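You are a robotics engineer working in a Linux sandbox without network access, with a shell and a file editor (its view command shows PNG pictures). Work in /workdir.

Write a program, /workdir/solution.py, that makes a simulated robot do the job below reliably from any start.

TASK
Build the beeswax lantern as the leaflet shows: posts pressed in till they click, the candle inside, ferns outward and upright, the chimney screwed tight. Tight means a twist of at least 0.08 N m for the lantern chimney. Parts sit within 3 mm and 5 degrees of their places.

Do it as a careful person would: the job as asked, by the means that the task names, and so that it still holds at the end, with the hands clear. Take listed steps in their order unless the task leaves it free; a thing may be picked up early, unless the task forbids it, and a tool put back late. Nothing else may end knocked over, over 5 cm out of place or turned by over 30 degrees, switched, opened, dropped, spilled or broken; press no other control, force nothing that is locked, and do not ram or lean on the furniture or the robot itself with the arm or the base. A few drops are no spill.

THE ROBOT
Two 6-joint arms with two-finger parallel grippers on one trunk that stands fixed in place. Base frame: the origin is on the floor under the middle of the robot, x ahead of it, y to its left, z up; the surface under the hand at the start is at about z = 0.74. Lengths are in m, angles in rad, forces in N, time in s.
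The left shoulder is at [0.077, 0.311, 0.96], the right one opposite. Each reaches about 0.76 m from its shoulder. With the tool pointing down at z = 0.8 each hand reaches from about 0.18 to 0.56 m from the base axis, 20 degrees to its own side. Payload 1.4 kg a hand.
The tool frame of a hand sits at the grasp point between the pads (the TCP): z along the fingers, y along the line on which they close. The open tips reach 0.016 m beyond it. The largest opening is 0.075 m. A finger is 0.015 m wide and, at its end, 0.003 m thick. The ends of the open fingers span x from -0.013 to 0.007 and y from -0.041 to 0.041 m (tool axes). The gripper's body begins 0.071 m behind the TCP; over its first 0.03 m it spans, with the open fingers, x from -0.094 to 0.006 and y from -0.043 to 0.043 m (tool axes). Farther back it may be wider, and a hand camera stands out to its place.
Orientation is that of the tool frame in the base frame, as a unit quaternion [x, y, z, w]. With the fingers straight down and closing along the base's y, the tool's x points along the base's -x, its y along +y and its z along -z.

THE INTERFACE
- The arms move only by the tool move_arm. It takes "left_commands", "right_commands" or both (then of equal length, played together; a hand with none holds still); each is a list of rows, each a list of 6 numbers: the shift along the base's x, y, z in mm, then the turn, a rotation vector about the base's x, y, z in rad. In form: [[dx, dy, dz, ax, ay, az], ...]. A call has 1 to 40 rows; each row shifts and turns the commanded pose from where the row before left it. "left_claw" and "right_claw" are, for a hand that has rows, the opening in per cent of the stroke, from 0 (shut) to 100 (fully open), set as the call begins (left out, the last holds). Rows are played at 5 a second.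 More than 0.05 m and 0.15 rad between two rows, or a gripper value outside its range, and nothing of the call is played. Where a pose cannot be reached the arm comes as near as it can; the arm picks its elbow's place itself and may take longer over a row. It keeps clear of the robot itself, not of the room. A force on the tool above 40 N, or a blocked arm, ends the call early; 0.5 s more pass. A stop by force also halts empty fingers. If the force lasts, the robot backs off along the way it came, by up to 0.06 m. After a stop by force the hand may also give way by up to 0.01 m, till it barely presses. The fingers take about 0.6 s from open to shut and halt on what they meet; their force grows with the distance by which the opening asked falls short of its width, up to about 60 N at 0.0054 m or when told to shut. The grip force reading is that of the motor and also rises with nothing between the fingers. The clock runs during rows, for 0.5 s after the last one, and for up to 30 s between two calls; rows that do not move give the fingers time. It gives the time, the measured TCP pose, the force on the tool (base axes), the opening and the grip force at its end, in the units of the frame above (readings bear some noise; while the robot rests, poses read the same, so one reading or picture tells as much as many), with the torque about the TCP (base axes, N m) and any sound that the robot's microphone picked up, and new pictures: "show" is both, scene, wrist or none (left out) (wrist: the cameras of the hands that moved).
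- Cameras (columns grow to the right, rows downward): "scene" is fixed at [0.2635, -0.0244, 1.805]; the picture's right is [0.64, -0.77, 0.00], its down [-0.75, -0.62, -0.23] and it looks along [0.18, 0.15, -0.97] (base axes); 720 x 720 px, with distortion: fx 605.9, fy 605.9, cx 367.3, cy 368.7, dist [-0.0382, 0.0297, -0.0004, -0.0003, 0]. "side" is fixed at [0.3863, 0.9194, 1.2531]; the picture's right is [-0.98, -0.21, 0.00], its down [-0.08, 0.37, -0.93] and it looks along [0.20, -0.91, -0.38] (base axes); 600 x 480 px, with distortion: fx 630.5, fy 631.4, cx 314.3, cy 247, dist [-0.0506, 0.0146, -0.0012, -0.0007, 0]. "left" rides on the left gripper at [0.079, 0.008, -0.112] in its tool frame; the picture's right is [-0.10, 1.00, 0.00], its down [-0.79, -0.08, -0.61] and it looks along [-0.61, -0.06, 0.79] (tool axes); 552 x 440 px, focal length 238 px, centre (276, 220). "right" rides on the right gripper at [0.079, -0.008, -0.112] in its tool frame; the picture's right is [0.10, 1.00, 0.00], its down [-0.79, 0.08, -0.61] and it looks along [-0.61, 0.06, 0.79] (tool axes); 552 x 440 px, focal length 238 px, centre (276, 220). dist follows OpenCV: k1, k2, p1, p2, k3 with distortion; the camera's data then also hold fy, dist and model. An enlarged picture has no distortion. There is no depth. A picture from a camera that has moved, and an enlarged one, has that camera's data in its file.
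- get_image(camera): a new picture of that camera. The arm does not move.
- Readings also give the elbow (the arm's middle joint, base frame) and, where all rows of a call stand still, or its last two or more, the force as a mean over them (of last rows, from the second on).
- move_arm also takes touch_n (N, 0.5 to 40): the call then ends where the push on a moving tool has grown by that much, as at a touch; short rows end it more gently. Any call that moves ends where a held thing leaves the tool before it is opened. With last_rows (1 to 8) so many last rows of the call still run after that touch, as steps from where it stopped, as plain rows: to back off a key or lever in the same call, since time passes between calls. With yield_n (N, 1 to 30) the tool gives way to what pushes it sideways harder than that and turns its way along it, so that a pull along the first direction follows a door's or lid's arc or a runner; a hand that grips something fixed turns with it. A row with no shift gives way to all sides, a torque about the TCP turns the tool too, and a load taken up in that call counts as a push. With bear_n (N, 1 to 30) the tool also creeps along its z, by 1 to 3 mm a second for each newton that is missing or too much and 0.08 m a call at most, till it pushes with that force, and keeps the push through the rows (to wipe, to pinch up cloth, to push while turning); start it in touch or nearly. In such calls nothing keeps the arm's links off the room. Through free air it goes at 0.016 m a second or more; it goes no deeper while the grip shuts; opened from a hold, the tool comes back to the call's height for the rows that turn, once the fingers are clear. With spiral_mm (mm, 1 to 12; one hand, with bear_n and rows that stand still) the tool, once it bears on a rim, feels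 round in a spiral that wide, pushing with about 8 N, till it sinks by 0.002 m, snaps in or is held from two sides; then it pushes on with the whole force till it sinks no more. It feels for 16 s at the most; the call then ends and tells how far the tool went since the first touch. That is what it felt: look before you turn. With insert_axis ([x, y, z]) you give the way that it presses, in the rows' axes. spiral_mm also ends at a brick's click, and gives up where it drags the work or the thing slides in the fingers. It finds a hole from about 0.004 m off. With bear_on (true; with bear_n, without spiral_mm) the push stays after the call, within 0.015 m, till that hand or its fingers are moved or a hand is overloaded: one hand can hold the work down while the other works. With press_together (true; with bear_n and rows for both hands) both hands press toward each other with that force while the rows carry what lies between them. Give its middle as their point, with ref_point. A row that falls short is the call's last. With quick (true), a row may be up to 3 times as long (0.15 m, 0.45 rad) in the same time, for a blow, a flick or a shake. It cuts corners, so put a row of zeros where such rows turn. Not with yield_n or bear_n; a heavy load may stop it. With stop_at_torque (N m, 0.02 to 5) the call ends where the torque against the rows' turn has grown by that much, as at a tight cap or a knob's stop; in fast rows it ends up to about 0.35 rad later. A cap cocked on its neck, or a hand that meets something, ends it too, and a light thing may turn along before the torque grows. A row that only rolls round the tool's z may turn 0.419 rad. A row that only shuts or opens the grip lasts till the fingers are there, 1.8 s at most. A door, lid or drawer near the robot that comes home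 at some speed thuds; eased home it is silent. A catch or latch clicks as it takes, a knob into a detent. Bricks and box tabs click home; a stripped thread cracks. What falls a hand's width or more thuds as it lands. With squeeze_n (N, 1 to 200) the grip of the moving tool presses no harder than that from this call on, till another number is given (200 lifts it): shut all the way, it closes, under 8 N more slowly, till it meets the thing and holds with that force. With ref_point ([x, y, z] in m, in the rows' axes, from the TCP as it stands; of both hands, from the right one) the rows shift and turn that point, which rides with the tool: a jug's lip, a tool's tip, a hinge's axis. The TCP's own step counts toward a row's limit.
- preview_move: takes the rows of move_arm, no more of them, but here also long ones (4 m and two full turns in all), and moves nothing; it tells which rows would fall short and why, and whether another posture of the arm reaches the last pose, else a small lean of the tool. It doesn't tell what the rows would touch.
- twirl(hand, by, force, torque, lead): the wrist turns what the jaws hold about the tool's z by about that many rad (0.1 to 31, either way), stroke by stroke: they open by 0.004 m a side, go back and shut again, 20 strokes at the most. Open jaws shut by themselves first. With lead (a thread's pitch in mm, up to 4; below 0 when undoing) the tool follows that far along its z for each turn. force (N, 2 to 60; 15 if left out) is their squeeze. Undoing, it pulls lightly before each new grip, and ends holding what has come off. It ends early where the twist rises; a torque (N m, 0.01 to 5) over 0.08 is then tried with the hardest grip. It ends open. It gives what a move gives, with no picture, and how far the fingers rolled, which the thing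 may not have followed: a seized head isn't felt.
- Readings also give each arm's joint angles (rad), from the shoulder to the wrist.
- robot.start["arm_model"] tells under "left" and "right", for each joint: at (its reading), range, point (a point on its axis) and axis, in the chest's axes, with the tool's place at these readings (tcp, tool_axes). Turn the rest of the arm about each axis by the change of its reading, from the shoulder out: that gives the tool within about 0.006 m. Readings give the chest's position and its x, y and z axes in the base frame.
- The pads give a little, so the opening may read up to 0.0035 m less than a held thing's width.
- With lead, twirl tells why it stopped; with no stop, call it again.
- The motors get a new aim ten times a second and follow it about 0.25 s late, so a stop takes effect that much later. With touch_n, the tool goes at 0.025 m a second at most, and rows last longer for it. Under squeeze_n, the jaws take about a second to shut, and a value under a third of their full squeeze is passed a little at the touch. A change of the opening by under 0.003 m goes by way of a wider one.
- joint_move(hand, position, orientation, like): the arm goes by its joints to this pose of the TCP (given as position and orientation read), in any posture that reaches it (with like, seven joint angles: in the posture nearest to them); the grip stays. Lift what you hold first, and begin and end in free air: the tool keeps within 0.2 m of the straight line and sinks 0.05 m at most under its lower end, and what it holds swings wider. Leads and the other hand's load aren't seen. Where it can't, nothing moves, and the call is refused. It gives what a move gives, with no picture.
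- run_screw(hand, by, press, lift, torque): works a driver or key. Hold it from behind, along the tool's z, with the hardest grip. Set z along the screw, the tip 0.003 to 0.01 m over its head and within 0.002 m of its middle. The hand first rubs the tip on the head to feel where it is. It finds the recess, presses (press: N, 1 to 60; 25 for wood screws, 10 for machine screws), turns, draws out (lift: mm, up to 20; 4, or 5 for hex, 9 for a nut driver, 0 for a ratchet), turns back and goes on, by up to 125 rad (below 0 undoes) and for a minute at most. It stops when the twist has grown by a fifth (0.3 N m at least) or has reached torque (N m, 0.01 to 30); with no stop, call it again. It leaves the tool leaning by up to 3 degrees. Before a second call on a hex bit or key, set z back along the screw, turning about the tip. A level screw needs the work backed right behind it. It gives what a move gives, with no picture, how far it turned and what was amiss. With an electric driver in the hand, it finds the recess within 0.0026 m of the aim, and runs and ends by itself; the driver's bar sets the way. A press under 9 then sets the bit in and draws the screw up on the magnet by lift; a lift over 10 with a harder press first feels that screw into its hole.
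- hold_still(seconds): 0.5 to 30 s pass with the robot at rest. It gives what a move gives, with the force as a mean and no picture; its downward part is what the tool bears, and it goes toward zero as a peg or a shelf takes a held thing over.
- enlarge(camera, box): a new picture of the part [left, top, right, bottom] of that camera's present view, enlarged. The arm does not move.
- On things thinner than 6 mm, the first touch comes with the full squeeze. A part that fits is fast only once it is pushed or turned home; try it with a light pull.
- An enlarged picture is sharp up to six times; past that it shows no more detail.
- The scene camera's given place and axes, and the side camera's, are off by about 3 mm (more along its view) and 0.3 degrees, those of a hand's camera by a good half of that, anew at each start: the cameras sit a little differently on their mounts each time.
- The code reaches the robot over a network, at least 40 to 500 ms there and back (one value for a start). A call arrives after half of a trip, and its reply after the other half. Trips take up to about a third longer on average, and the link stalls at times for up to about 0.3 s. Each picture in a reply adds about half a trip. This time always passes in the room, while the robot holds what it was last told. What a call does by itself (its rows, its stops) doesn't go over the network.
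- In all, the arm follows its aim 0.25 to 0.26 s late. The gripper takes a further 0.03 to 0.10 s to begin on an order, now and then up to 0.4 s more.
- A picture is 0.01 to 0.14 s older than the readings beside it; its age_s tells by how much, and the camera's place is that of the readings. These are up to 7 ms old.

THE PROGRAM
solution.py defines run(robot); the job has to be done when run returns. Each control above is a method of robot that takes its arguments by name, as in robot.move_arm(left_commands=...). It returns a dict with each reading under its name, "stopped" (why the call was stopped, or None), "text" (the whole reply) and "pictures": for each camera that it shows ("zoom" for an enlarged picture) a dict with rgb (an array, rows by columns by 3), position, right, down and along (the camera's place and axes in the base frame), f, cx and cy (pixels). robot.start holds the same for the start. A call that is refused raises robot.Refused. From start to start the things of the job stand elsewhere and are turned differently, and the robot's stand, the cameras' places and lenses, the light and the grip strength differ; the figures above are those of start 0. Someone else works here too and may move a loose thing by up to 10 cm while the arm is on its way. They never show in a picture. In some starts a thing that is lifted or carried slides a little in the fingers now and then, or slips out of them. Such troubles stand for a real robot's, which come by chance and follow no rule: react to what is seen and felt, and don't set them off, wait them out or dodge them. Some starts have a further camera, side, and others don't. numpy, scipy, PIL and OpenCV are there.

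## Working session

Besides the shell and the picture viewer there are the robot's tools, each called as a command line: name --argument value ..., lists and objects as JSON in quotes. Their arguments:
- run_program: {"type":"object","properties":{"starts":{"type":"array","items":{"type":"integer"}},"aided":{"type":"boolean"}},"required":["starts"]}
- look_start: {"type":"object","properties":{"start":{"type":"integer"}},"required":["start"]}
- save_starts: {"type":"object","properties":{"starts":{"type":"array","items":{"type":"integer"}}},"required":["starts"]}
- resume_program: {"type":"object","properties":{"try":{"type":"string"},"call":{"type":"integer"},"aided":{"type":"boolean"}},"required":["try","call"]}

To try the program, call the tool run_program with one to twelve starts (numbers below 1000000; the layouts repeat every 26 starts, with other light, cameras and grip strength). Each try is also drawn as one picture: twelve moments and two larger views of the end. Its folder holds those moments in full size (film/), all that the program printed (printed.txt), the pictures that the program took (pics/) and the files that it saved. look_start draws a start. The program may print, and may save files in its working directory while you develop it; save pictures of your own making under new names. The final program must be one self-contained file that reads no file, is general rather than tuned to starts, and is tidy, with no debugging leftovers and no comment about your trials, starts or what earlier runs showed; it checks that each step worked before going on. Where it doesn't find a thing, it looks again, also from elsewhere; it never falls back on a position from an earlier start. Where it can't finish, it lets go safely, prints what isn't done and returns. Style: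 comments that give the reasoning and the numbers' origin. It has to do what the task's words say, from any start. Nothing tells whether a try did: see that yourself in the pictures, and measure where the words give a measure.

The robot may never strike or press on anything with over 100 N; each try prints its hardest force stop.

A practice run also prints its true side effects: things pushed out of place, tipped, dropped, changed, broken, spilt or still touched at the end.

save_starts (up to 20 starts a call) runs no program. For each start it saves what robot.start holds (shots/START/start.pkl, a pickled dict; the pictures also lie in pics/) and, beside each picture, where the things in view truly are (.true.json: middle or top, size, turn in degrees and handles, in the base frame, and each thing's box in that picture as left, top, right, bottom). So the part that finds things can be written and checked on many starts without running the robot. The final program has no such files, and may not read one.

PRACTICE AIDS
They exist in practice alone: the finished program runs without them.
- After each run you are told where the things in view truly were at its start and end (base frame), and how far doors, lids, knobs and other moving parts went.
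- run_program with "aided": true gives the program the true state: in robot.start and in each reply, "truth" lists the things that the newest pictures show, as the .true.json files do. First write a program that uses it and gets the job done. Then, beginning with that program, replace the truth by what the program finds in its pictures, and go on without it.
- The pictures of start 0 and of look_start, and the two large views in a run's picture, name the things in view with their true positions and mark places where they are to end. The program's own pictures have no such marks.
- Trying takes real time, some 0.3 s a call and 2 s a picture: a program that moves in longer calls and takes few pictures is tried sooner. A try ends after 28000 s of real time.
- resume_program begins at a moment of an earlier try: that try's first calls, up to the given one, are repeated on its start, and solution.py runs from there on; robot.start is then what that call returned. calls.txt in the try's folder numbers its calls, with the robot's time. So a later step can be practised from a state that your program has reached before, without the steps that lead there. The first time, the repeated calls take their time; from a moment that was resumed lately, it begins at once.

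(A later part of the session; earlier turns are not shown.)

```bash
cd /workdir && cat src/70_work.py
```

```text
# ---------------------------------------------------------------------------
# Handling things
# ---------------------------------------------------------------------------
# How well a pose is known, as standard deviations of shifts (m) and turns (rad).
RESTING = (0.001, 0.001, 0.0002, 0.002, 0.002, 0.01)        # a thing on the table, seen before
NUDGED = (0.012, 0.012, 0.0005, 0.004, 0.004, 0.1)          # one that may have been pushed
IN_SLOT = {"post": (0.0007, 0.0007, 0.0003, 0.015, 0.015, 0.015),       # a part in its holder,
           "pane": (0.0015, 0.0005, 0.0003, 0.04, 0.003, 0.008)}        # where it has room to lean
SLOT_DEPTH = {"post": 0.012, "pane": 0.02}
IN_HAND = (0.003, 0.001, 0.005, 0.003, 0.035, 0.003)        # a gripped part (tool axes), which may slide along the pads
GRASP_TOLERANCE = (0.0012, 0.0008, 0.0015, 0.02, 0.02, 0.02)
FOUND = 0.4         # the share of a thing's edges that a picture must show; a true match has 0.6 to 0.95
AWKWARD = 2.0       # a way to carry a thing that costs more than this is avoided; see `Bench.strain`
RUBBING = 0.053     # the mean radius of a dragged thing's underside
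ARM_SPRING = 150    # N a metre, sideways: the wrist's 10 N m a radian at a lever of 0.25 m
BERTH = 0.03        # the robot halts an arm about this far from the other one
DOWN = -UPRIGHT


def up(T, height):
    return shift(z=height) @ T


def corners_of(body):
    signs = np.array(list(itertools.product((-1, 1), repeat=3)))
    return np.vstack([apply(body.world() @ B, half * signs) for B, half in body.shape.bounds])


def turns(count):
    return [pose(rot_z(2 * np.pi * k / count)) for k in range(count)]


def cheapest(options):
    """Of tuples that begin with a cost, the one with the least."""
    return min(options, key=lambda option: option[0], default=(np.inf,))


def between_pads(part, across=IN_HAND[1]):
    """The spread of a held part's pose. The pads lay its y along the tool's; only the thin roof can droop between them."""
    spread = np.array([IN_HAND[0], across, *IN_HAND[2:]])
    if part.kind == "roof":
        spread[3:] = IN_HAND[4]
    else:
        y = part.T[:3, 1] * np.sign(part.T[1, 1])
        part.T = pose(rotation(np.cross(y, (0, 1, 0)))) @ part.T
    back = part.T[:3, :3].T
    carry = np.block([[back, back @ np.cross(np.eye(3), part.T[:3, 3]).T], [np.zeros((3, 3)), back]])
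    return carry @ np.diag(spread ** 2) @ carry.T


def tool_at(point, tilt, heading=0.0, pad=(0, 0, 0)):
    """The tool's pose that brings `pad` (tool axes) to a point; angles in degrees."""
    R = tool_axes(heading * DEG, tilt * DEG)
    return pose(R, point - R @ pad)


class Grip:
    """A way to hold a part: the tool's pose in the part's axes, and what goes with it.

    `dip` is how far the hand comes straight down onto the grip, `rise` how far it
    then lifts, and `cost` how much less this grip is liked than the best one.
    """

    def __init__(self, tool, width, opening, dip, rise, cost=0.0):
        self.tool, self.width, self.opening = tool, width, opening
        self.dip, self.rise, self.cost = dip, rise, cost
        self.release = min(opening, width + 0.009)


class Seat(Frame):
    """Where a part may go; `cost` tells how much less it is liked than the best place."""

    def __init__(self, T, parent, cost=0.0):
        super().__init__(T, parent)
        self.cost = cost


class Bench:
    """The two hands and the things on the table; seeing them, and moving among them."""

    def __init__(self, robot):
        self.robot = robot
        self.hands = [Hand(robot, name) for name in SIDE]
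        self.things = [Body("trunk", np.eye(4))]
        self.front_edge = None
        self.lookout = None
        self.berth = BERTH

    def other(self, hand):
        return self.hands[hand is self.hands[0]]

    def nearest_hand(self, thing):
        return min(self.hands, key=lambda hand: norm(shoulder(hand.name) - thing.world()[:3, 3]))

    def all(self, kind):
        return [thing for thing in self.things if thing.kind == kind]

    def family(self, body):
        """A body with all that rides on it."""
        return [thing for thing in self.things if body in thing.lineage()]

    def apart_from(self, *frames):
        return [thing for thing in self.things if not set(frames) & set(thing.lineage())]

    def limbs(self):
        return self.hands + [arm_body(hand) for hand in self.hands]

    def screens(self):
        return self.things + self.limbs()

    def skin(self, hand, opening=0.0):
        """Points all over a hand, opened at least so wide, and over what it holds, which may sag (tool axes)."""
        held = [apply(hand.held.T @ shift(z=-sag), hand.held.shape.skin()) for sag in (0, 0.006) if hand.held]
        return np.vstack([gripper_skin(max(hand.opening, opening))] + held)

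    def park(self, hand, swing=40):
        """Off to its side, where the arm hides nothing from the scene camera."""
        s, self.lookout = SIDE[hand.name], None
        T = shift(*shoulder(hand.name)) @ pose(rot_z(s * swing * DEG)) @ pose(tool_axes(0, 10 * DEG), (0.25, 0, 0.06))
        if gap(hand.T, T)[0] > 0.04:
            self.travel(hand, T)

    def travel(self, hand, T, claw=None):
        """Through free air to a true pose."""
        if Obstacles(self.apart_from(hand)).clearance(hand.T, self.skin(hand)) < 0.004:
            self.withdraw(hand)
        other, skin, ends = self.other(hand), self.skin(hand, claw or 0), (hand.q, hand.joints_near(T))
        # The robot halts an arm well short of the other, so that one gets as wide a berth as the way's ends allow.
        arm = [other, arm_body(other)]
        berth = min(map(Route(hand, Obstacles(arm, table=False), skin).clearance, ends)) - 0.015
        route = Route(hand, Obstacles(self.apart_from(hand) + arm, berth=max(berth, 0)), skin)
        corners = route.find(*ends)
        if corners is None:
            raise Trouble("no free way for the %s hand" % hand.name)
        # The arm trails its command by a quarter second, so it goes slowly where it is near things.
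        path, last, pace = [], hand.q, 0.03
        for q in route.steps(corners, 0.012):
            if abs((q - last) * Route.PACE).max() > pace:
                path.append(q)
                last, pace = q, np.interp(route.clearance(q), (0.015, 0.05), (0.03, 0.1))
        if not hand.follow(path + corners[-1:], claw=claw):
            raise Trouble("the %s hand was stopped on its way" % hand.name)
        # A row that falls a little short goes untold, but shifts the command.
        hand.regain_command()

    def withdraw(self, hand):
        """Straight up, till the hand and what it holds are clear of all else."""
        obstacles, skin, height = Obstacles(self.apart_from(hand)), self.skin(hand), 0.0
        while (height < 0.16 and obstacles.clearance(up(hand.T, height), skin) < 0.025
               and hand.ease(*hand.joints_for(up(hand.T, height + 0.01))) > -0.1):
            height += 0.01
        if height:
            hand.glide(up(hand.T, height), step=0.004)

    def strain(self, hand, T, heights, skin, obstacles, spare=0.0):
        """How awkward it is to be at these heights above T, the last of them 0; infinite if it can't be done."""
        ease, room = 1.0, apply(T, PALM_SKIN)[:, 2].min() - TABLE - spare
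        for height in heights:
            q, reach = hand.joints_for(up(T, height))
            ease = min(ease, hand.ease(q, reach))
            if ease < 0.025:
                return np.inf
        for height in reversed(heights):
            points = apply(up(T, height), skin)
            room = min(room, min(obstacles.distances(points).min(), arm_clearance(hand.name, q, obstacles, points)) - spare)
            if room < 0.001:
                return np.inf
        return np.interp(ease, (0.025, 0.1, 0.2, 0.3), (2.5, 0.45, 0.1, 0)) + max(0, 1 - room / 0.012) ** 2 + 0.05 * q[5] ** 2

    def vantage(self, eye, T, points, owner, screens, facing=0.0):
        """Takes an empty hand to where its camera sees the points round T; False if there is no such place.

        `facing` is the cosine that the line of sight should have with T's y axis.
        """
        target, options = T[:3, 3], []
        for heading, tilt, distance, aside in itertools.product(range(-105, 106, 15), (20, 35, 50, 65),
                                                                (0.13, 0.19, 0.26), (0, -0.45, 0.45)):
            # Beyond the fingertips, a little toward the camera's side, the view is free.
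            spot = (0.015, aside * (distance + 0.11), distance)
            place = tool_at(target, tilt, bearing(eye.name, target) / DEG + heading, spot)
            lens = (place @ eye.camera.T)[:3, 3]
            slant = max(0, facing - abs(unit(lens - target) @ T[:3, 1]))
            options.append((4 * distance + 0.4 * abs(aside) + 6 * slant ** 2, place, lens))
        obstacles, skin = Obstacles(screens, berth=self.berth), gripper_skin(FULL_OPENING)
        options.sort(key=lambda option: option[0])
        for _ in range(4):
            best = (np.inf,)
            for cost, place, lens in options:
                if cost < best[0]:
                    cost += self.strain(eye, place, (0,), skin, obstacles, spare=0.025)
                if cost < best[0]:
                    best = cheapest([best, (cost + 3 * (1 - unhidden(lens, points, screens, owner).mean()), place)])
            if len(best) == 1:
                break
            try:
                self.travel(eye, best[1], claw=FULL_OPENING)
                return True
            except Trouble:
                options = [option for option in options if gap(option[1], best[1])[0] > 0.08]
        self.park(eye)
        return False

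    def overviews(self):
        """Views of the table, each from elsewhere or with the arms elsewhere."""
        cameras = [name for name in ("scene", "side") if name in self.robot.start["pictures"]]
        for swing in (40, -15):
            for hand in self.hands:
                self.park(hand, swing)
            for name in cameras:
                picture = self.robot.get_image(camera=name)["pictures"][name]
                yield View(picture, Frame(camera_pose(picture)))
        for hand, swing in itertools.product(self.hands, (-30, 20)):
            if not hand.held:
                turn = pose(rot_z(SIDE[hand.name] * swing * DEG), shoulder(hand.name))
                self.travel(hand, turn @ pose(tool_axes(0, 5 * DEG), (0.25, 0, 0.1)), claw=FULL_OPENING)
                yield hand.view()
                self.park(hand)

    def survey(self):
        """Checks that each loose thing is in its place, and seeks those that are not."""
        sought = [thing for thing in self.things if thing.parent is None and thing.kind in CUES]
        for view in self.overviews():
            chart = Chart(view)
            if self.front_edge is None:
                self.front_edge = chart.front_edge()
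            if not self.all("leaflet"):
                self.things += [Body("leaflet", T) for T in [chart.leaflet()] if T is not None]
            for search in (False, True):
                for thing in list(sought):
                    family, others, before = self.family(thing), self.apart_from(*sought) + self.limbs(), thing.T
                    if search:
                        score = chart.find(thing, family, others)
                    else:
                        score = chart.match(thing, family, self.screens(), before, surveyed(thing), 12)[0] - 0.15
                    # The grain of the table top matches the rest's few thin bars more easily.
                    score -= 0.2 * (thing.kind == "roof rest")
                    distance, angle = gap(before, thing.T)
                    # What a hand's camera has measured from close by is finer than this view.
                    if score < FOUND or distance < 0.008 and angle < 0.1:
                        thing.T = before
                    if score >= FOUND:
                        thing.doubt = surveyed(thing)
                        sought.remove(thing)
            # The roof may hide its rest altogether, and an empty holder is of no more use.
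            sought_parts = [thing for thing in sought if thing.kind in GRIPS or len(self.family(thing)) > 1]
            if not sought_parts:
                return
        raise Trouble("the %s is nowhere to be seen" % sought_parts[0].kind)

    def look(self, hand, thing):
        """Measures how the hand stands to a thing, and corrects both."""
        root = thing.lineage()[-1]
        views = [hand.view(), hand.view(corners_of(thing))]
        loose = {part: IN_SLOT[part.kind] for part in self.family(root) if part is not root and root.kind in PITCH}
        best = (np.inf,)
        for doubt, frame in ((root.doubt, hand), (root.doubt, root), (NUDGED, root)):
            fit = Fit(views, self.family(root), self.screens(), {hand: hand.spread(), root: doubt, **loose}).locate(frame)
            for part in loose:
                if fit.support([part])[0] < 0.6 and fit.support([part])[1] > 20:
                    fit.locate(part)
            share = min(fit.support([thing])[0], fit.support()[0])
            if -share < best[0] - 0.08:
                best = (-share, fit, [frame.T for frame in fit.frames])
            fit.undo()
            if share > 0.7:
                break
        _, fit, poses = best
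        if -best[0] < FOUND:
            raise Trouble("the %s is not where it was" % thing.kind)
        for frame, T in zip(fit.frames, poses):
            frame.T = T
        hand.learn(fit)
        root.doubt = fit.doubt(root) + np.diag(np.square(RESTING))

    def face(self, hand, thing, facing=0.0):
        """Takes an empty hand to where it sees a thing; False if there is no such place."""
        other, points = self.other(hand), apply(thing.world(), thing.shape.points[::3])
        T = pose(thing.world()[:3, :3], corners_of(thing).mean(0))
        return self.vantage(hand, T, points, thing, self.things + [other, arm_body(other)], facing)

    def inspect(self, hand, thing, facing=0.0):
        if not self.face(hand, thing, facing):
            raise Trouble("there is no place from which to see the %s" % thing.kind)
        self.look(hand, thing)


class Handling(Bench):
    """Taking, carrying, dragging and inserting."""

    def choose(self, thing, grips, seats, height):
        """The easiest way to carry a thing to a seat, which it enters from `height` above.

        Returns its cost, the hand, the grip, the turn of the thing's axes (one
        that its symmetry allows) to which the grip refers, and the seat.
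        """
        obstacles = Obstacles(self.apart_from(thing), table=False)
        symmetry, best = turns(SYMMETRY[thing.kind]), (np.inf,)
        held = thing.parent in self.hands
        for hand, grip in [(thing.parent, thing.parent.grip)] if held else itertools.product(self.hands, grips):
            if grip.cost >= best[0]:
                continue
            skin, heights = gripper_skin(grip.opening), (max(grip.dip, grip.rise), 0)
< truncated lines 303-342 >
...in PITCH:
            thing.slot = Seat(thing.T, thing.parent)
        hand.hold(thing, grip)
        # The fingers bring it to their middle.
        thing.T = shift(y=-(thing.T @ grip.tool)[1, 3]) @ thing.T
        lifted = up(hand.T, grip.rise)
        hand.glide(lifted, step=0.004)
        # The soft arm falls short under the load, and makes that up by aiming higher.
        short = lifted[2, 3] - hand.T[2, 3]
        if short > 0.004:
            hand.glide(up(lifted, short), step=0.004)

    def let_go(self, hand, grip, rise=True):
        """Takes the strain off, opens and rises."""
        hand.play([hand.q] * 2)
        hand.release()
        hand.wait(3, claw=grip.release)
        if rise:
            hand.glide(up(hand.T, grip.dip + 0.004), step=0.005)

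    def free_spots(self, thing, keep_clear=()):
        """Places on the table where a thing may wait, within easy reach of a hand."""
        obstacles = Obstacles(self.apart_from(thing, *self.all("trunk")) + list(keep_clear), table=False)
        radius, here = abs(thing.shape.points[:, :2]).max(), thing.world()[:3, 3]
        grid = np.array(list(itertools.product(np.arange(max(self.front_edge + radius + 0.03, 0.26), 0.65, 0.02),
                                               np.arange(-0.44, 0.45, 0.02), [TABLE + 0.01])))
        room = obstacles.distances(grid, 0.2) - radius * 1.2
        spots = []
        for name in SIDE:
            costs = (((norm(grid - shoulder(name), axis=1) - 0.5) / 0.1) ** 2 + norm(grid - here, axis=1)
                     + np.maximum(0, 1 - room / 0.06) ** 2 * 2 + np.where(room < 0.02, np.inf, 0))
            for _ in range(8):
                k = costs.argmin()
                spots += [Seat(standing(*grid[k, :2], bearing(name, grid[k]) + turn), None, costs[k]) for turn in (0, -0.5, 0.5)]
                costs[norm(grid - grid[k], axis=1) < 0.05] = np.inf
        return spots

    def set_aside(self, thing, grips, keep_clear=()):
        """Carries a thing to a free spot from which it is easy to take."""
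        for draws in range(4):
            cost, *plan = self.choose(thing, grips, self.free_spots(thing, keep_clear), 0.03)
            if cost < np.inf:
                break
            if thing.parent or thing.kind not in HOOKS or draws == 3:
                raise Trouble("the %s is out of reach" % thing.kind)
            self.draw_nearer(thing, (0.04,))
        hand, grip, turn, spot = plan
        if not hand.held:
            thing.T = thing.T @ turn
            self.take(hand, thing, grip)
        self.travel(hand, up(spot.T, 0.03) @ inverse(thing.T))
        # The soft arm takes up the 6 mm by which it aims too low.
        self.lower(hand, spot, 0.004, 0.004)
        self.lower(hand, spot, -0.006)
        self.let_go(hand, grip)
        thing.T, thing.doubt = standing(*thing.T[:2, 3], yaw_of(thing.T)), surveyed(thing)

    def put_down(self, hand):
        """Returns what a hand holds to the slot that it came from, or sets it aside."""
        part = hand.held
        if part.slot is None:
            return self.set_aside(part, [hand.grip])
        self.insert(hand, part.slot, SLOT_DEPTH[part.kind], (0.0008, 0.0006, 0.0015, 0.02, 0.02, 0.015), 0.028)
        self.let_go(hand, hand.grip)
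        part.T, part.parent = part.slot.T, part.slot.parent

    def fetch(self, thing, grips, seats, height):
        """Takes a thing so that it can go to one of the seats; one that is too far for that is first brought nearer."""
        cost, *plan = self.choose(thing, grips, seats, height)
        if cost > AWKWARD and thing.kind in CUES:
            self.set_aside(thing, grips)
            cost, *plan = self.choose(thing, grips, seats, height)
        if cost == np.inf:
            raise Trouble("the %s can't be brought to its place" % thing.kind)
        hand, grip, turn, seat = plan
        if not hand.held:
            thing.T = thing.T @ turn
            self.take(hand, thing, grip)
        return hand, seat

    def hold_for(self, thing, grips, goal):
        """The easiest hold by which an empty hand can slide a thing to a pose: its cost, the hand and the grip."""
        obstacles = Obstacles([other for other in self.things if other is not thing], table=False)
        best = (np.inf,)
        for hand, grip in itertools.product(self.hands, grips):
            cost, skin = np.inf if hand.held else grip.cost, gripper_skin(grip.width)
            for part in (0, 1, 0.5):
                if cost < best[0]:
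                    cost += self.strain(hand, between(thing.T, goal, part) @ grip.tool, (grip.dip, 0), skin, obstacles)
            best = cheapest([best, (cost, hand, grip)])
        return best

    def best_goal(self, thing, grips, goals, effort):
        """Of poses, each with a cost, the best to slide a thing to; `effort` tells how hard it is to go on from there."""
        skin, start, options, best = thing.shape.skin(0.02), thing.T, [], (np.inf,)
        # The roof's rest may come along a little, as a thing may end up to 0.05 m from its place.
        rests = self.all(thing.kind + " rest")
        for spared, extra, longest in [((), 0.0, np.inf)] + [(rests, 2.0, 0.04)] * len(rests):
            obstacles = Obstacles(self.apart_from(thing, *spared), table=False)
            obstacles.halves[:, 2] += 0.05      # only the outlines count
            for cost, T in goals:
                room = min(obstacles.clearance(between(start, T, part), skin) for part in (0.2, 0.4, 0.6, 0.8, 1))
                if room > -0.01 and gap(start, T)[0] < longest:
                    options.append((cost + extra + (max(0, 0.022 - room) / 0.006) ** 2, T))
        for cost, T in sorted(options, key=lambda option: option[0]):
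            if cost < best[0]:
                cost += self.hold_for(thing, grips, T)[0] / 3
            if cost < best[0]:
                thing.T = T
                best = cheapest([best, (cost + effort(), T)])
                thing.T = start
        if len(best) == 1:
            raise Trouble("the %s is out of reach" % thing.kind)
        return best[1]

    def draw_nearer(self, thing, ways, effort=lambda: 0.0):
        """Hooks a thing and draws it by one of these distances toward the hand, as straight as there is room."""
        hooks, force, down = HOOKS[thing.kind]
        ahead = bearing(self.nearest_hand(thing).name, thing.T[:3, 3])
        goals = [(way * 10 + abs(aside), shift(*rot_z(ahead + aside) @ (-way, 0, 0)) @ thing.T)
                 for way in ways for aside in np.linspace(-1.3, 1.3, 27)]
        self.drag(thing, hooks, self.best_goal(thing, hooks, goals, effort), force, down)

    def drag(self, thing, grips, goal, force, down):
        """Slides a thing over the table toward a pose, against about `force` N of friction.

        The fingertips press it `down` and pinch it; a grip of no width is a hook.
        Where no one hold serves all the way, it goes a part of it.
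        """
        for goal in [between(thing.T, goal, part) for part in (1, 0.6, 0.3)]:
            cost, *plan = self.hold_for(thing, grips, goal)
            if cost < np.inf:
                break
        else:
            raise Trouble("the %s can't be drawn nearer" % thing.kind)
        hand, grip = plan
        self.reach_for(hand, thing, grip)
        hand.play([hand.yielding(hand.q, DOWN * down, hand.T[:3, 3])] * 2)
        if grip.width:
            self.pinch(hand, thing, grip)
        start, level, loaded, most = thing.T, hand.T[2, 3], False, force + 2.5
        hand.hold(thing, grip)

        def left_to(T):
            """The shift and the turn to a pose; the turn as an arc at the friction's mean radius."""
            now = thing.world()
            return np.append(T[:2, 3] - now[:2, 3], RUBBING * wrap(yaw_of(T) - yaw_of(now)))

        # It goes in legs of 0.05 m. What one falls short by tells how much more force the next needs.
        for _ in range(math.ceil(norm(left_to(goal)) / 0.05) + 3):
            now, way = thing.world(), left_to(goal)
            # Fingers that work their way up and off the thing need a new hold.
            if norm(way[:2]) < 0.008 and abs(way[2]) < RUBBING * 5 * DEG or hand.T[2, 3] > level + 0.002:
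                break
            way *= min(1, 0.05 / norm(way))
            count, path = max(3, math.ceil(max(norm(way[:2]) / 0.005, abs(way[2]) / 0.002))), []
            for k in range(0 if loaded else -3, count + 1):
                gone, push = way * max(k, 0) / count, unit(way) * force * min(1, (k + 4) / 4)
                T = pose(rot_z(yaw_of(now) - yaw_of(start) + gone[2] / RUBBING) @ start[:3, :3], (*now[:2, 3] + gone[:2], start[2, 3]))
                path.append(hand.yielding(hand.joints_for(T @ inverse(thing.T))[0], (push[0], push[1], -down), T[:3, 3],
                                          UPRIGHT * RUBBING * push[2]))
            # An arm that trails its command by over 0.11 m counts as blocked, and is let slack.
            loaded = hand.play(path + path[-1:])
            if "out of reach" in hand.reply["text"]:
                break
            force = np.clip(force + left_to(T) @ unit(way) * ARM_SPRING, 0.5, most) if loaded else force * 0.95
        self.let_go(hand, grip)
        thing.T = pose(rot_z(yaw_of(thing.T) - yaw_of(start)) @ start[:3, :3], (*thing.T[:2, 3], start[2, 3]))
        thing.doubt = NUDGED
        self.withdraw(hand)
        self.look(hand, thing)

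    def sight(self, hand, seat, mouth):
        """Measures the held part in the hand, and the hand over the seat."""
        part, root = hand.held, seat.lineage()[-1]
        half = abs(part.shape.points[:, :2]).max(0) + 0.008
        region = apply(seat.world(), [(*(half * corner), mouth + z) for corner in CORNERS for z in (-0.012, 0.025)])
        eyes = [eye for eye in (self.lookout, hand) if eye]
        views = {eye: [eye.view(), eye.view(region, 140)] for eye in eyes}
        everything, spread = sum(views.values(), []), between_pads(part)
        joint = Fit(everything, self.family(root) + [part], self.screens(),
                    {part: spread, root: root.doubt, **{eye: eye.spread() for eye in eyes}})
        for eye in eyes:
            fit = Fit(views[eye], self.family(root), self.screens(), {eye: eye.spread(), root: root.doubt}).locate(eye)
            if fit.support()[0] < FOUND:
                joint.undo()
                raise Trouble("the %s is not where it was" % root.kind)
        for tries, wider in ((30, 1), (90, 9)):
            fit = Fit(views[hand], [part], self.screens(), {part: spread * wider}).locate(part, tries)
            if self.lookout:
                # The hand's own camera has fixed it across the pads; the lookout sees it along them.
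                fit = Fit(everything, [part], self.screens(), {part: between_pads(part, 0.0002) * wider}).locate(part, tries)
            if fit.support()[0] > FOUND + 0.1:
                break
        if fit.support()[0] < FOUND:
            joint.undo()
            raise Trouble("the %s has moved in the fingers" % part.kind)
        joint.refine((0.001, 0.0007))
        for eye in eyes:
            eye.learn(joint)
        root.doubt = RESTING

    def insert(self, hand, seat, mouth, tolerance, clear):
        """Brings the held part over its seat, whose mouth is `mouth` up, and pecks till it sinks in.

        The joints land up to a millimetre off at random, so the first pecks all aim
        at the measured place; later ones feel round it.
        """
        part, entrance = hand.held, up(seat.world(), mouth)
        self.travel(hand, up(entrance, clear) @ inverse(part.T))
        lowered = Body("hand", seat.world() @ inverse(part.T), shape=hand.shape)
        screens = self.apart_from(part) + [hand, arm_body(hand), lowered, arm_body(hand, hand.joints_for(lowered.T)[0])]
        eye, foot = self.other(hand), part.shape.points[part.shape.points[:, 2] < 0.02][::2]
        self.lookout = eye if self.vantage(eye, entrance, apply(up(entrance, 0.005), foot), None, screens, 0.75) else None
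        self.sight(hand, seat, mouth)
        self.lower(hand, seat, mouth + 0.012, 0.006)
        around = [(0, 0)] * 4 + [(2, 0), (-2, 0), (0, 1.5), (0, -1.5), (0, 0), (0, 0), (3.5, 0), (-3.5, 0), (0, 2.5), (0, -2.5)]
        rim = 0.0
        for attempt, offset in enumerate(around):
            def aim(z):
                return up(seat.world(), mouth + z) @ shift(*np.multiply(offset, tolerance[:2]))

            if attempt % 2 == 0 or abs(rim) > 0.0018:
                hand.steer(part, aim(0.005 + max(rim, 0)), np.multiply(tolerance, 2), tries=4)
                self.sight(hand, seat, mouth)
            hand.steer(part, aim(0.002), tolerance, tries=6)
            hand.steer(part, aim(-0.005), tolerance, tries=1)
            rim = self.above(hand, seat) - mouth
            if hand.clicked or rim < -min(0.0025, mouth / 2) and self.sink(hand, seat):
                return
        raise Trouble("the %s does not go in" % part.kind)

    def sink(self, hand, seat):
        """Lowers a part that has entered in growing steps, as long as it follows; else lifts it back."""
        entered, step = self.above(hand, seat), 0.006
        while self.above(hand, seat) > 0.004:
            aim = max(0.001, self.above(hand, seat) - step)
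            self.lower(hand, seat, aim, 0.003)
            if not hand.clicked and (self.above(hand, seat) > aim + 0.003 or lean_of(hand.held.world()) > 0.05):
                self.lower(hand, seat, entered + 0.008, 0.004)
                return False
            step = min(0.022, step * 1.6)
        return True

    def above(self, hand, seat):
        """How high the held part is above its seat."""
        return (inverse(seat.world()) @ hand.held.world())[2, 3]

    def lower(self, hand, seat, height, step=0.002):
        hand.glide(up(seat.world(), height) @ inverse(hand.held.T), step=step)

    def press(self, hand, seat, newtons):
        """Presses the held part down on its seat, or pulls at it if `newtons` is below 0."""
        q = hand.joints_for(up(seat.world(), self.above(hand, seat)) @ inverse(hand.held.T))[0]
        hand.play([hand.yielding(q, DOWN * newtons, hand.T[:3, 3])] * 3)

    def gauge(self, eyes, part, seat):
        """How high a part stands above its seat, as these hands' cameras see it; infinite if it isn't there."""
        root = seat.lineage()[-1]
        views = [view for eye in eyes for view in (eye.view(), eye.view(corners_of(part)))]
        free = {root: RESTING, part: (0.0005, 0.0005, 0.003, 0.01, 0.01, 0.01), **{eye: eye.spread() for eye in eyes}}
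        fit = Fit(views, self.family(root), self.screens(), free).locate(part)
        # The level edges have to be there too: an empty groove's upright ones look like a pane's.
        if min(fit.support([part])[0], fit.support([part], level=True)[0] + 0.1) < FOUND:
            fit.undo()
            return np.inf
        return (inverse(seat.T) @ part.T)[2, 3]
```

```bash
cd /workdir && sed -n 300,345p src/70_work.py
```

```text
            if grip.cost >= best[0]:
                continue
            skin, heights = gripper_skin(grip.opening), (max(grip.dip, grip.rise), 0)
            pick = (0.0, np.eye(4)) if held else cheapest(
                (self.strain(hand, thing.world() @ turn @ grip.tool, heights, skin, obstacles), turn) for turn in symmetry)
            if pick[0] + grip.cost < best[0]:
                skin = gripper_skin(grip.release)
                place = cheapest((self.strain(hand, seat.world() @ grip.tool, (height, 0), skin, obstacles) + seat.cost, seat)
                                 for seat in seats)
                best = cheapest([best, (pick[0] + place[0] + grip.cost, hand, grip, pick[1], place[-1])])
        return best

    def reach_for(self, hand, thing, grip):
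        """Brings the open fingers round a thing, looking from afar and from close by."""
        def grasp(height, aside=0.0):
            return up(thing.world() @ grip.tool @ shift(y=aside), height)

        self.park(self.other(hand))
        self.travel(hand, grasp(grip.dip + 0.01) @ shift(z=-0.03), claw=grip.opening)
        self.look(hand, thing)
        hand.glide(grasp(grip.dip))
        self.look(hand, thing)
        # The camera's mount is 1.5 mm in doubt; a fingertip that has to enter a slot may land beside it.
        for aside in np.array([0, 0, 0.8, -0.8, 0, 1.6, -1.6, 2.4, -2.4]) / 1000:
            hand.steer(hand, grasp(grip.dip, aside), GRASP_TOLERANCE, tries=6)
            hand.glide(grasp(0, aside), step=0.004)
            if hand.T[2, 3] < grasp(0.006)[2, 3]:
                hand.steer(hand, grasp(0, aside), GRASP_TOLERANCE, tries=4)
                return
            hand.glide(grasp(grip.dip, aside))
        raise Trouble("the fingers do not get round the %s" % thing.kind)

    def pinch(self, hand, thing, grip, squeeze=200):
        hand.wait(6, claw=0.0, squeeze_n=squeeze)
        # The pads give by up to 3.5 mm.
        if not max(EMPTY, grip.width - 0.0045) < hand.opening < grip.width + 0.004:
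            self.let_go(hand, grip)
            raise Trouble("the fingers missed the %s" % thing.kind)

    def take(self, hand, thing, grip):
        self.reach_for(hand, thing, grip)
        self.pinch(hand, thing, grip)
        if thing.parent and thing.parent.kind in PITCH:
            thing.slot = Seat(thing.T, thing.parent)
        hand.hold(thing, grip)
        # The fingers bring it to their middle.
```

```bash
cd /workdir && cat src/80_job.py
```

```text
# ---------------------------------------------------------------------------
# The job
# ---------------------------------------------------------------------------
POSTS_TOP = BASE_HEIGHT - TENON + POST_TOP      # above the base's underside
CHIMNEY_HOME = POSTS_TOP + RING_TOP - 0.007     # its drum, 7 mm up, then lies on the roof's ring
THREAD = 0.004                                  # how much higher it stands before it is turned
SEATED = 0.0028                                 # the task allows 3 mm


def base_grips():
    """One fingertip stands on the floor of the candle's well, the other past the edge.

    Much tilt leaves only the tip's corner in the shallow well, which it works its way
    out of. The hand reaches as far by leaning, with the outer fingertip lower.
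    """
    grips, opening = [], BASE_HALF - WELL_MOUTH + 0.014
    for tilt, lean, side, turn in itertools.product((10, 0, 17, 24, 36), (0, 8, 15), (-1, 1), turns(4)):
        tip = shift(0, side * (WELL_MOUTH - 0.006), BASE_HEIGHT - WELL_DEPTH + 0.001) @ pose(rot_x(-side * lean * DEG))
        tool = turn @ tip @ tool_at(np.zeros(3), tilt, pad=(0.002, -side * opening / 2, FINGER_TIP))
        grips.append(Grip(tool, BASE_HALF - WELL_MOUTH + lean / 5000, opening, 0.016, 0, ((tilt - 5) / 14) ** 2 + lean / 60))
    return grips


def wall_grips():
    """On either end wall of the pane holder, 17 mm thick, with one fingertip in the empty slot behind it."""
    return [Grip(tool_at((0, end * 0.073, 0.022), tilt, heading, (-0.003, 0, 0.011)), 0.017, 0.023, 0.012, 0, tilt / 60)
            for end in (-1, 1) for tilt in (0, 15) for heading in (0, 180)]


def hook_grips(spots, tilts, middle):
    """The shut fingertips on a spot past a thing's axis (how far, how high); `middle` is that of their width in use.

    Rolled onto its side, the hand reaches 0.03 m farther. The first spots are the best.
    """
    return [Grip(turn @ tool_at((past, 0, height), tilt, pad=(0, 0, FINGER_TIP)) @ pose(rot_z(roll * DEG)) @ shift(x=-middle),
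                 0, 0, 0.015, 0, tilt / 20 + rank)
            for rank, (past, height) in enumerate(spots) for tilt in tilts for roll in (-90, 90) for turn in turns(24)]


def post_grips():
    # At 13 degrees of tilt the push runs through the soft wrist joints and does not bend them.
    upright = [Grip(tool_at((0, 0, POST_TOP - 0.014), tilt), 2 * POST_HALF, 0.032, 0.044, 0.028, abs(tilt - 13) / 30)
               for tilt in (13, 22, 0, 32, 42, -14)]
    # One that has fallen over is taken with the fingertips, aslant, so that the hand can stand it up.
    lying = [Grip(tool_at((0, 0, POST_TOP - 0.016), tilt, pad=(-0.003, 0, 0.012)), 2 * POST_HALF, 0.032, 0.034, 0.03, AWKWARD + tilt / 50)
             for tilt in (48, 56, 64)]
    return upright + lying


def candle_grips():
    near = [Grip(tool_at((0, 0, CANDLE_HEIGHT - 0.006), tilt, pad=(-0.003, 0, 0.008)), 2 * CANDLE_RADIUS, 0.058, 0.02, 0.02,
                 abs(tilt - 18) / 60) for tilt in (18, 10, 26, 34, -12, -28)]
    # Fingertips that end short of its axis may squeeze it away, so those grips come last.
    far = [Grip(tool_at((0, 0, 0.043), tilt, pad=(-0.003, 0, 0.01 + short / 1000)), 2 * CANDLE_RADIUS, 0.062, 0.018, 0.012,
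                AWKWARD + tilt / 20 + short)
           for tilt, short in ((42, 0), (50, 0), (56, 0), (61, 0), (65, 0), (65, 2), (65, 4), (65, 7), (65, 10))]
    return near + far


def pane_grips():
    leans = (10, -0.006), (0, -0.012), (20, 0), (-12, -0.02), (32, 0), (-25, -0.025), (45, -0.015)
    return [Grip(tool_at((along * math.cos(heading * DEG), 0, PANE_HEIGHT - 0.016), tilt, heading), PANE_THICK, 0.02, 0.038, 0.032,
                 abs(tilt - 10) / 50 + abs(along) * 10) for tilt, along in leans for heading in (0, 180)]


def roof_grips():
    """One finger goes into the ring, the other past the edge."""
    width = ROOF_HALF - RING_INNER
    grips = []
    for tilt, side in itertools.product((15, 5, 25, 35, 45, -15), (-1, 1)):
        height = 0.002 + 0.006 * (math.cos(tilt * DEG) + abs(math.sin(tilt * DEG)))
        tool = tool_at((0, side * (RING_INNER + width / 2), height), tilt, pad=(-0.003, 0, 0.01))
        grips.append(Grip(tool, width + 0.001, width + 0.014, 0.018, 0.025, abs(tilt - 15) / 60))
    return grips


def chimney_grips():
    near = [Grip(tool_at((0, 0, 0.017), tilt, pad=(-0.003, 0, 0.01)), 2 * CHIMNEY_RADIUS, 0.066, 0.038, 0.02, abs(tilt - 10) / 60)
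            for tilt in (0, 10, 20, 30, 40, -15, -28)]
    far = [Grip(tool_at((0, 0, 0.018), tilt, pad=(-0.003, 0, 0.01)), 2 * CHIMNEY_RADIUS, 0.068, 0.024, 0.012, AWKWARD + tilt / 20)
           for tilt in (47, 53)]
    return near + far


GRIPS = {"base": base_grips(), "post": post_grips(), "candle": candle_grips(), "pane": pane_grips(),
         "roof": roof_grips(), "chimney": chimney_grips()}
# Too far for a grip, the roof is drawn by its ring, and the chimney by the far slope of its cap,
# where the pull does not tip it. With each go the pull and the push down, in N.
HOOKS = {"roof": (hook_grips([(0.006, 0.004)], (35, 42, 48, 54), -0.007), 2.5, 1.5),
         "chimney": (hook_grips([(0.019, 0.042), (0.014, 0.043), (0.009, 0.045)], (50, 57, 63), -0.003), 1.0, 3.0)}


class Job(Handling):
    def __init__(self, robot):
        super().__init__(robot)
        # Till they are found, the things are thought of as standing under the robot, facing it.
        for kind in CUES:
            thing = Body(kind, standing(0, 0, -90 * DEG))
            thing.T, thing.doubt = settled(thing), surveyed(thing)
            self.things.append(thing)
        for kind, floor in (("post", 0.008), ("pane", 0.006)):
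            holder, = self.all(kind + " holder")
            self.things += [Body(kind, shift(*np.multiply(PITCH[holder.kind], k)) @ shift(z=floor), holder) for k in (-1.5, -0.5, 0.5, 1.5)]
        self.base, = self.all("base")
        self.mounted = []
        self.rack_home = None

    def look_round(self):
        self.survey()
        for hand in self.hands:
            self.inspect(hand, self.base)
            self.park(hand)

    def find_ferns(self):
        """Turns each pane's axes so that its -y points out of the fern's face; the other face is plain."""
        panes = self.all("pane")
        hand = self.nearest_hand(panes[0])
        self.inspect(hand, panes[0], facing=0.6)
        for pane in panes:
            view, T = hand.view(corners_of(pane)), pane.world()
            lens = hand.camera.world()[:3, 3]
            slant = unit(lens - T[:3, 3]) @ T[:3, 1]
            face = apply(T, list(itertools.product(np.linspace(-0.025, 0.025, 25), [np.sign(slant) * PANE_THICK / 2],
                                                   np.linspace(0.02, 0.095, 30))))
            pixels = view.project(face)[0]
            seen = view.inside(pixels) & unhidden(lens, face, self.screens(), pane)
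            if seen.mean() > 0.3 and abs(slant) > 0.3:
                # The green leaves cover 4 per cent or more of such a patch.
                red = tints(view.colours(pixels[None]))[0, seen, 0]
                green = (red < np.percentile(red, 80) - 0.15).mean()
                if green > 0.04 if slant > 0 else green < 0.004:
                    pane.T = pane.T @ pose(rot_z(np.pi))

    def unmounted(self, kind):
        """The parts of a kind that are still to be mounted; one that has left its holder comes alone."""
        parts = [part for part in self.all(kind) if part not in self.mounted]
        return [part for part in parts if part.parent not in self.all(kind + " holder")] or parts

    def find_stray(self, kind):
        """Seeks a post or pane that has left the fingers: back in its slot, in its seat, or fallen over."""
        part = self.unmounted(kind)[0]
        if part.parent:
            return
        for seat in filter(None, (part.slot, part.seat)):
            part.T, part.parent = seat.T, seat.parent
            hand = self.nearest_hand(part)
            self.park(self.other(hand))
            if self.face(hand, part, facing=0.6) and self.gauge([hand], part, seat) < 0.006:
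                return
        part.attach(None)
        for view in self.overviews() if kind == "post" else ():
            if Chart(view).find_fallen(part, self.apart_from(part) + self.limbs(), self.front_edge) > FOUND + 0.1:
                with contextlib.suppress(Trouble):
                    return self.tell_ends(part)
        raise Trouble("a %s has fallen where the hands can't take it up" % kind)

    def tell_ends(self, post):
        """Looks at a lying post from close by, and puts its pin at the end where the edges match better."""
        hand, post.doubt = self.nearest_hand(post), FALLEN
        self.inspect(hand, post, facing=0.6)
        views, options = [hand.view(), hand.view(corners_of(post))], []
        for post.T in (post.T, post.T @ pose(rot_x(np.pi), (0, 0, 2 * POST_MIDDLE))):
            options.append((-Fit(views, [post], self.screens(), {post: FALLEN}).refine().support()[0], post.T))
        post.T, post.doubt = cheapest(options)[1], FALLEN

    def vacant(self, kind, T):
        """The places that quarter turns of the base bring T to, as far as no part has taken them."""
        taken = [part.T[:2, 3] for part in self.mounted if part.kind == kind]
        return [turn @ T for turn in turns(4) if all(norm((turn @ T)[:2, 3] - p) > 0.01 for p in taken)]

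    def site(self):
        """The best pose for the base, its outlines on the way there, and the small things that stand in them.

        Screwing needs the fingers straight down, which they are only within about 0.43 m
        of a shoulder. With a corner toward the hand that sets the panes, that hand turns
        by 45 degrees for each of them.
        """
        setter, poster = (self.nearest_hand(self.all(kind)[0]).name for kind in ("pane holder", "post holder"))
        small = [thing for thing in self.things if thing.kind in ("candle", "chimney", "roof")]
        fixed = Obstacles(self.apart_from(self.base, *small), table=False)
        each = [Obstacles([thing], table=False) for thing in small]
        skin, options = self.base.shape.skin(0.02), []
        xs = np.arange(max(0.29, self.front_edge + 0.09), 0.45, 0.015)
        for x, y, skew in itertools.product(xs, np.arange(-0.21, 0.22, 0.015), (-12, 0, 12)):
            turn = wrap(bearing(setter, (x, y)) + (45 + skew) * DEG - yaw_of(self.base.T), np.pi / 2)
            cost = (((norm(shoulder(setter)[:2] - (x, y)) - 0.35) / 0.04) ** 2 + (skew / 20) ** 2
                    + max(0, (norm(shoulder(poster)[:2] - (x, y)) - 0.42) / 0.08) ** 2)
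            options.append((cost, standing(x, y, yaw_of(self.base.T) + turn)))
        best = (np.inf,)
        for cost, T in sorted(options, key=lambda option: option[0]):
            if cost > best[0]:
                break
            way = [between(self.base.T, T, part) for part in np.linspace(0.2, 1, 9)]
            swept = np.vstack([apply(P, skin) for P in way])
            # The drag strays by up to 0.015 m; round the site the fingers need 0.03 m.
            room = [min(o.distances(swept).min() - 0.015, o.clearance(T, skin) - 0.03) for o in [fixed] + each]
            in_way = [thing for thing, spare in zip(small, room[1:]) if spare < 0]
            best = cheapest([best, (cost + (min(room[0], 0) / 0.004) ** 2 + 2 * len(in_way), T, way, in_way)])
        return best[1:]

    def bring_base(self):
        """Draws the base to where both hands can work on it; it is too heavy to lift."""
        for _ in range(8):
            goal, way, in_way = self.site()
            distance, angle = gap(self.base.T, goal)
            if distance < 0.025 and angle < 10 * DEG and not in_way:
                return
            if in_way:
                self.set_aside(in_way[0], GRIPS[in_way[0].kind], [Body("base", T) for T in way])
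            else:
                self.drag(self.base, GRIPS["base"], goal, force=9.0, down=2.0)
        raise Trouble("the base does not come to its site")

    def mount(self, part, seats, mouth, tolerance, forces, clear=0.028):
        """Carries a part to a seat and presses it home with growing force; a post has to click."""
        hand, seat = self.fetch(part, GRIPS[part.kind], seats, mouth + clear)
        part.seat = seat
        self.insert(hand, seat, mouth, tolerance, clear)
        for newtons in forces:
            if not hand.clicked:
                self.press(hand, seat, newtons)
        if part.kind == "post" and not hand.clicked:
            # The click may have gone unheard; a post that has not taken comes out at this pull.
            self.press(hand, seat, -5)
        if not hand.clicked and self.above(hand, seat) > 0.003:
            raise Trouble("the %s does not go home" % part.kind)
        self.let_go(hand, hand.grip)
        if not self.is_home(hand, part, seat):
            part.attach(None)
            part.doubt = NUDGED
            raise Trouble("the %s is not in its place" % part.kind)
        self.mounted.append(part)

    def is_home(self, hand, part, seat):
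        """Whether a part just let go is in its seat; where the nearest views leave doubt, the other hand has a look."""
        part.T, part.parent = seat.T, seat.parent
        if self.gauge([eye for eye in (self.lookout, hand) if eye], part, seat) < SEATED or hand.clicked:
            return True
        self.park(hand)
        self.inspect(self.other(hand), self.base)
        return self.gauge([self.other(hand)], part, seat) < SEATED

    def mount_post(self):
        self.find_stray("post")
        if not self.mounted:
            self.bring_base()       # someone may have moved it since
        post = self.unmounted("post")[0]
        near = shoulder(self.nearest_hand(post).name)
        # The farthest socket comes first, so that no post stands between the hand and its work.
        socket = max(self.vacant("post", shift(SOCKET_AT, SOCKET_AT, BASE_HEIGHT - TENON)),
                     key=lambda T: norm((self.base.T @ T)[:3, 3] - near))
        seats = [Seat(socket @ turn, self.base) for turn in turns(4)]
        self.mount(post, seats, TENON, (0.0006, 0.0006, 0.0015, 0.012, 0.012, 0.02), (4, 7, 10, 14, 18))

    def mount_candle(self):
        seats = [Seat(turn @ shift(z=BASE_HEIGHT - WELL_DEPTH), self.base) for turn in turns(8)]
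        self.mount(self.all("candle")[0], seats, WELL_DEPTH, (0.0006, 0.0006, 0.0015, 0.015, 0.015, 0.05), (3,), clear=0.08)

    def pairing(self):
        """The best pairing of panes and sides, the nearest pane first, each with the cost of its way."""
        panes, sides = self.unmounted("pane"), [Seat(T, self.base) for T in self.vacant("pane", shift(0, -SOCKET_AT, BASE_HEIGHT))]
        costs = np.array([[self.choose(pane, GRIPS["pane"], [side], PANE_HEIGHT + 0.03)[0] for side in sides] for pane in panes])
        order = min(itertools.permutations(range(len(sides)), len(panes)),
                    key=lambda order: np.square(np.minimum(costs[range(len(panes)), order], 99)).sum())
        return [(row[k], pane, sides[k]) for row, pane, k in zip(costs, panes, order)]

    def slide_rack(self, goal):
        rack, = self.all("pane holder")
        self.drag(rack, wall_grips(), goal, force=1.5, down=0.5)

    def bring_rack(self):
        """Draws the pane holder nearer and turns its end to the hand, as little as brings all panes within reach."""
        rack, = self.all("pane holder")
        start, name, options = rack.T, self.nearest_hand(rack).name, []
        for x, y, share in itertools.product(np.arange(0, -0.17, -0.02), np.arange(-0.16, 0.17, 0.04), (0, 0.5, 1)):
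            place = start[:2, 3] + (x, y)
            turn = share * wrap(bearing(name, place) - yaw_of(start) - np.pi / 2, np.pi)
            # The hand takes a pane with its wrist in the pane's plane; that is easy only up to here.
            if norm(place - shoulder(name)[:2]) < 0.47 and place[0] > self.front_edge + 0.11:
                options.append((10 * math.hypot(x, y) + abs(turn), standing(*place, yaw_of(start) + turn)))
        goal = self.best_goal(rack, wall_grips(), options, lambda: max(pair[0] for pair in self.pairing()))
        if self.rack_home is None:
            self.rack_home = start
        self.slide_rack(goal)

    def return_rack(self):
        rack, = self.all("pane holder")
        for _ in range(4):
            if self.rack_home is None or max(np.divide(gap(rack.T, self.rack_home), (0.025, 15 * DEG))) < 1:
                return
            self.slide_rack(self.rack_home)
        raise Trouble("the pane holder does not go back to its place")

    def mount_pane(self):
        self.find_stray("pane")
        cost, pane, side = self.pairing()[0]
        if cost > AWKWARD:
            self.bring_rack()
            cost, pane, side = self.pairing()[0]
        self.mount(pane, [side], POSTS_TOP - BASE_HEIGHT, (0.0006, 0.0004, 0.0012, 0.025, 0.014, 0.006), (3,))

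    def mount_roof(self):
        seats = [Seat(turn @ shift(z=POSTS_TOP), self.base) for turn in turns(4)]
        roof, = self.all("roof")

        def effort():
            """A place that is still out of reach is no worse than another draw."""
            return min(self.choose(roof, GRIPS["roof"], seats, 0.04)[0], 5 * AWKWARD)

        for _ in range(3):
            if roof.parent is None and effort() > AWKWARD:
                self.draw_nearer(roof, (0.035, 0.05, 0.07, 0.1, 0.13), effort)
        self.mount(roof, seats, PIN_TOP - POST_TOP, (0.0008, 0.0008, 0.0012, 0.015, 0.015, 0.01), (3, 6))

    def mount_chimney(self):
        seats = [Seat(turn @ shift(z=CHIMNEY_HOME + THREAD), self.base) for turn in turns(12)]
        self.mount(self.all("chimney")[0], seats, 0.003, (0.0006, 0.0006, 0.0012, 0.012, 0.012, 0.05), (2,))

    def screw(self):
        """Turns the chimney clockwise, stroke by stroke, till it is tight."""
        chimney, = self.all("chimney")
        hand, grip = self.nearest_hand(self.base), GRIPS["chimney"][0]
        ahead = bearing(hand.name, self.base.T[:3, 3])

        def grasp(angle):
            return standing(*self.base.T[:2, 3], ahead + angle, chimney.world()[2, 3]) @ grip.tool

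        chimney.T = inverse(self.base.T) @ grasp(0) @ inverse(grip.tool)
        self.reach_for(hand, chimney, grip)
        angle, tight = 0.0, False
        for _ in range(12):
            hand.follow([hand.joints_for(grasp(a))[0] for a in np.linspace(angle, 0.9, 14)])
            hand.steer(hand, grasp(0.9), (0.0007, 0.0007, 0.001, 0.01, 0.01, 0.05))
            # With this squeeze the pads slip at about 0.4 N m, before the lantern turns on the table.
            self.pinch(hand, chimney, grip, squeeze=10)
            angle, twist = 0.9, 0.0
            while angle > -0.9 and not tight:
                step = 0.2 if twist < 0.11 else 0.03
                hand.follow([hand.yielding(hand.joints_for(grasp(a))[0], DOWN * 1.5, hand.T[:3, 3])
                             for a in np.linspace(angle, angle - step, 4)[1:]])
                angle, twist = angle - step, hand.reply[hand.name + "_torque"][2]
                # The joints' friction adds up to 0.1 N m to the reading.
                tight = twist > 0.27
            self.let_go(hand, grip, rise=tight)
            if tight:
                break
        if not (tight and self.is_home(hand, chimney, Seat(shift(z=CHIMNEY_HOME), self.base))):
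            raise Trouble("the chimney is not tight")

    def attempt(self, step):
        """Does a step; after any trouble it draws back, looks at the whole table and tries anew."""
        for failures in range(6):
            self.berth = BERTH + 0.01 * failures
            try:
                if failures:
                    for hand in self.hands:
                        self.withdraw(hand)
                    self.survey()
                for hand in self.hands:
                    if hand.held and failures == 2:
                        self.put_down(hand)     # a new grip may do better
                return step()
            except Trouble as trouble:
                last = trouble
        raise last

    def steps(self):
        return ([self.look_round, self.find_ferns, self.bring_base] + [self.mount_post] * 4 + [self.mount_candle] + [self.mount_pane] * 4
                + [self.return_rack, self.mount_roof, self.mount_chimney, self.screw])

    def clear_hands(self):
        """Sets down what a hand still holds and takes both hands away."""
        for hand in self.hands:
            with contextlib.suppress(Trouble):
                self.withdraw(hand)
                if hand.held:
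                    self.put_down(hand)
        for hand in self.hands:
            with contextlib.suppress(Trouble):
                self.park(hand)
                if hand.held:
                    self.lower(hand, Seat(standing(*hand.held.world()[:2, 3], yaw_of(hand.held.world())), None), 0, 0.006)
                    self.let_go(hand, hand.grip)


def run(robot):
    job = Job(robot)
    steps = job.steps()
    try:
        while steps:
            job.attempt(steps[0])
            steps.pop(0)
        print("The lantern is built.")
    except Trouble as trouble:
        print("Not done:", ", ".join(step.__name__.replace("_", " ") for step in steps), "-", trouble)
    job.clear_hands()
```

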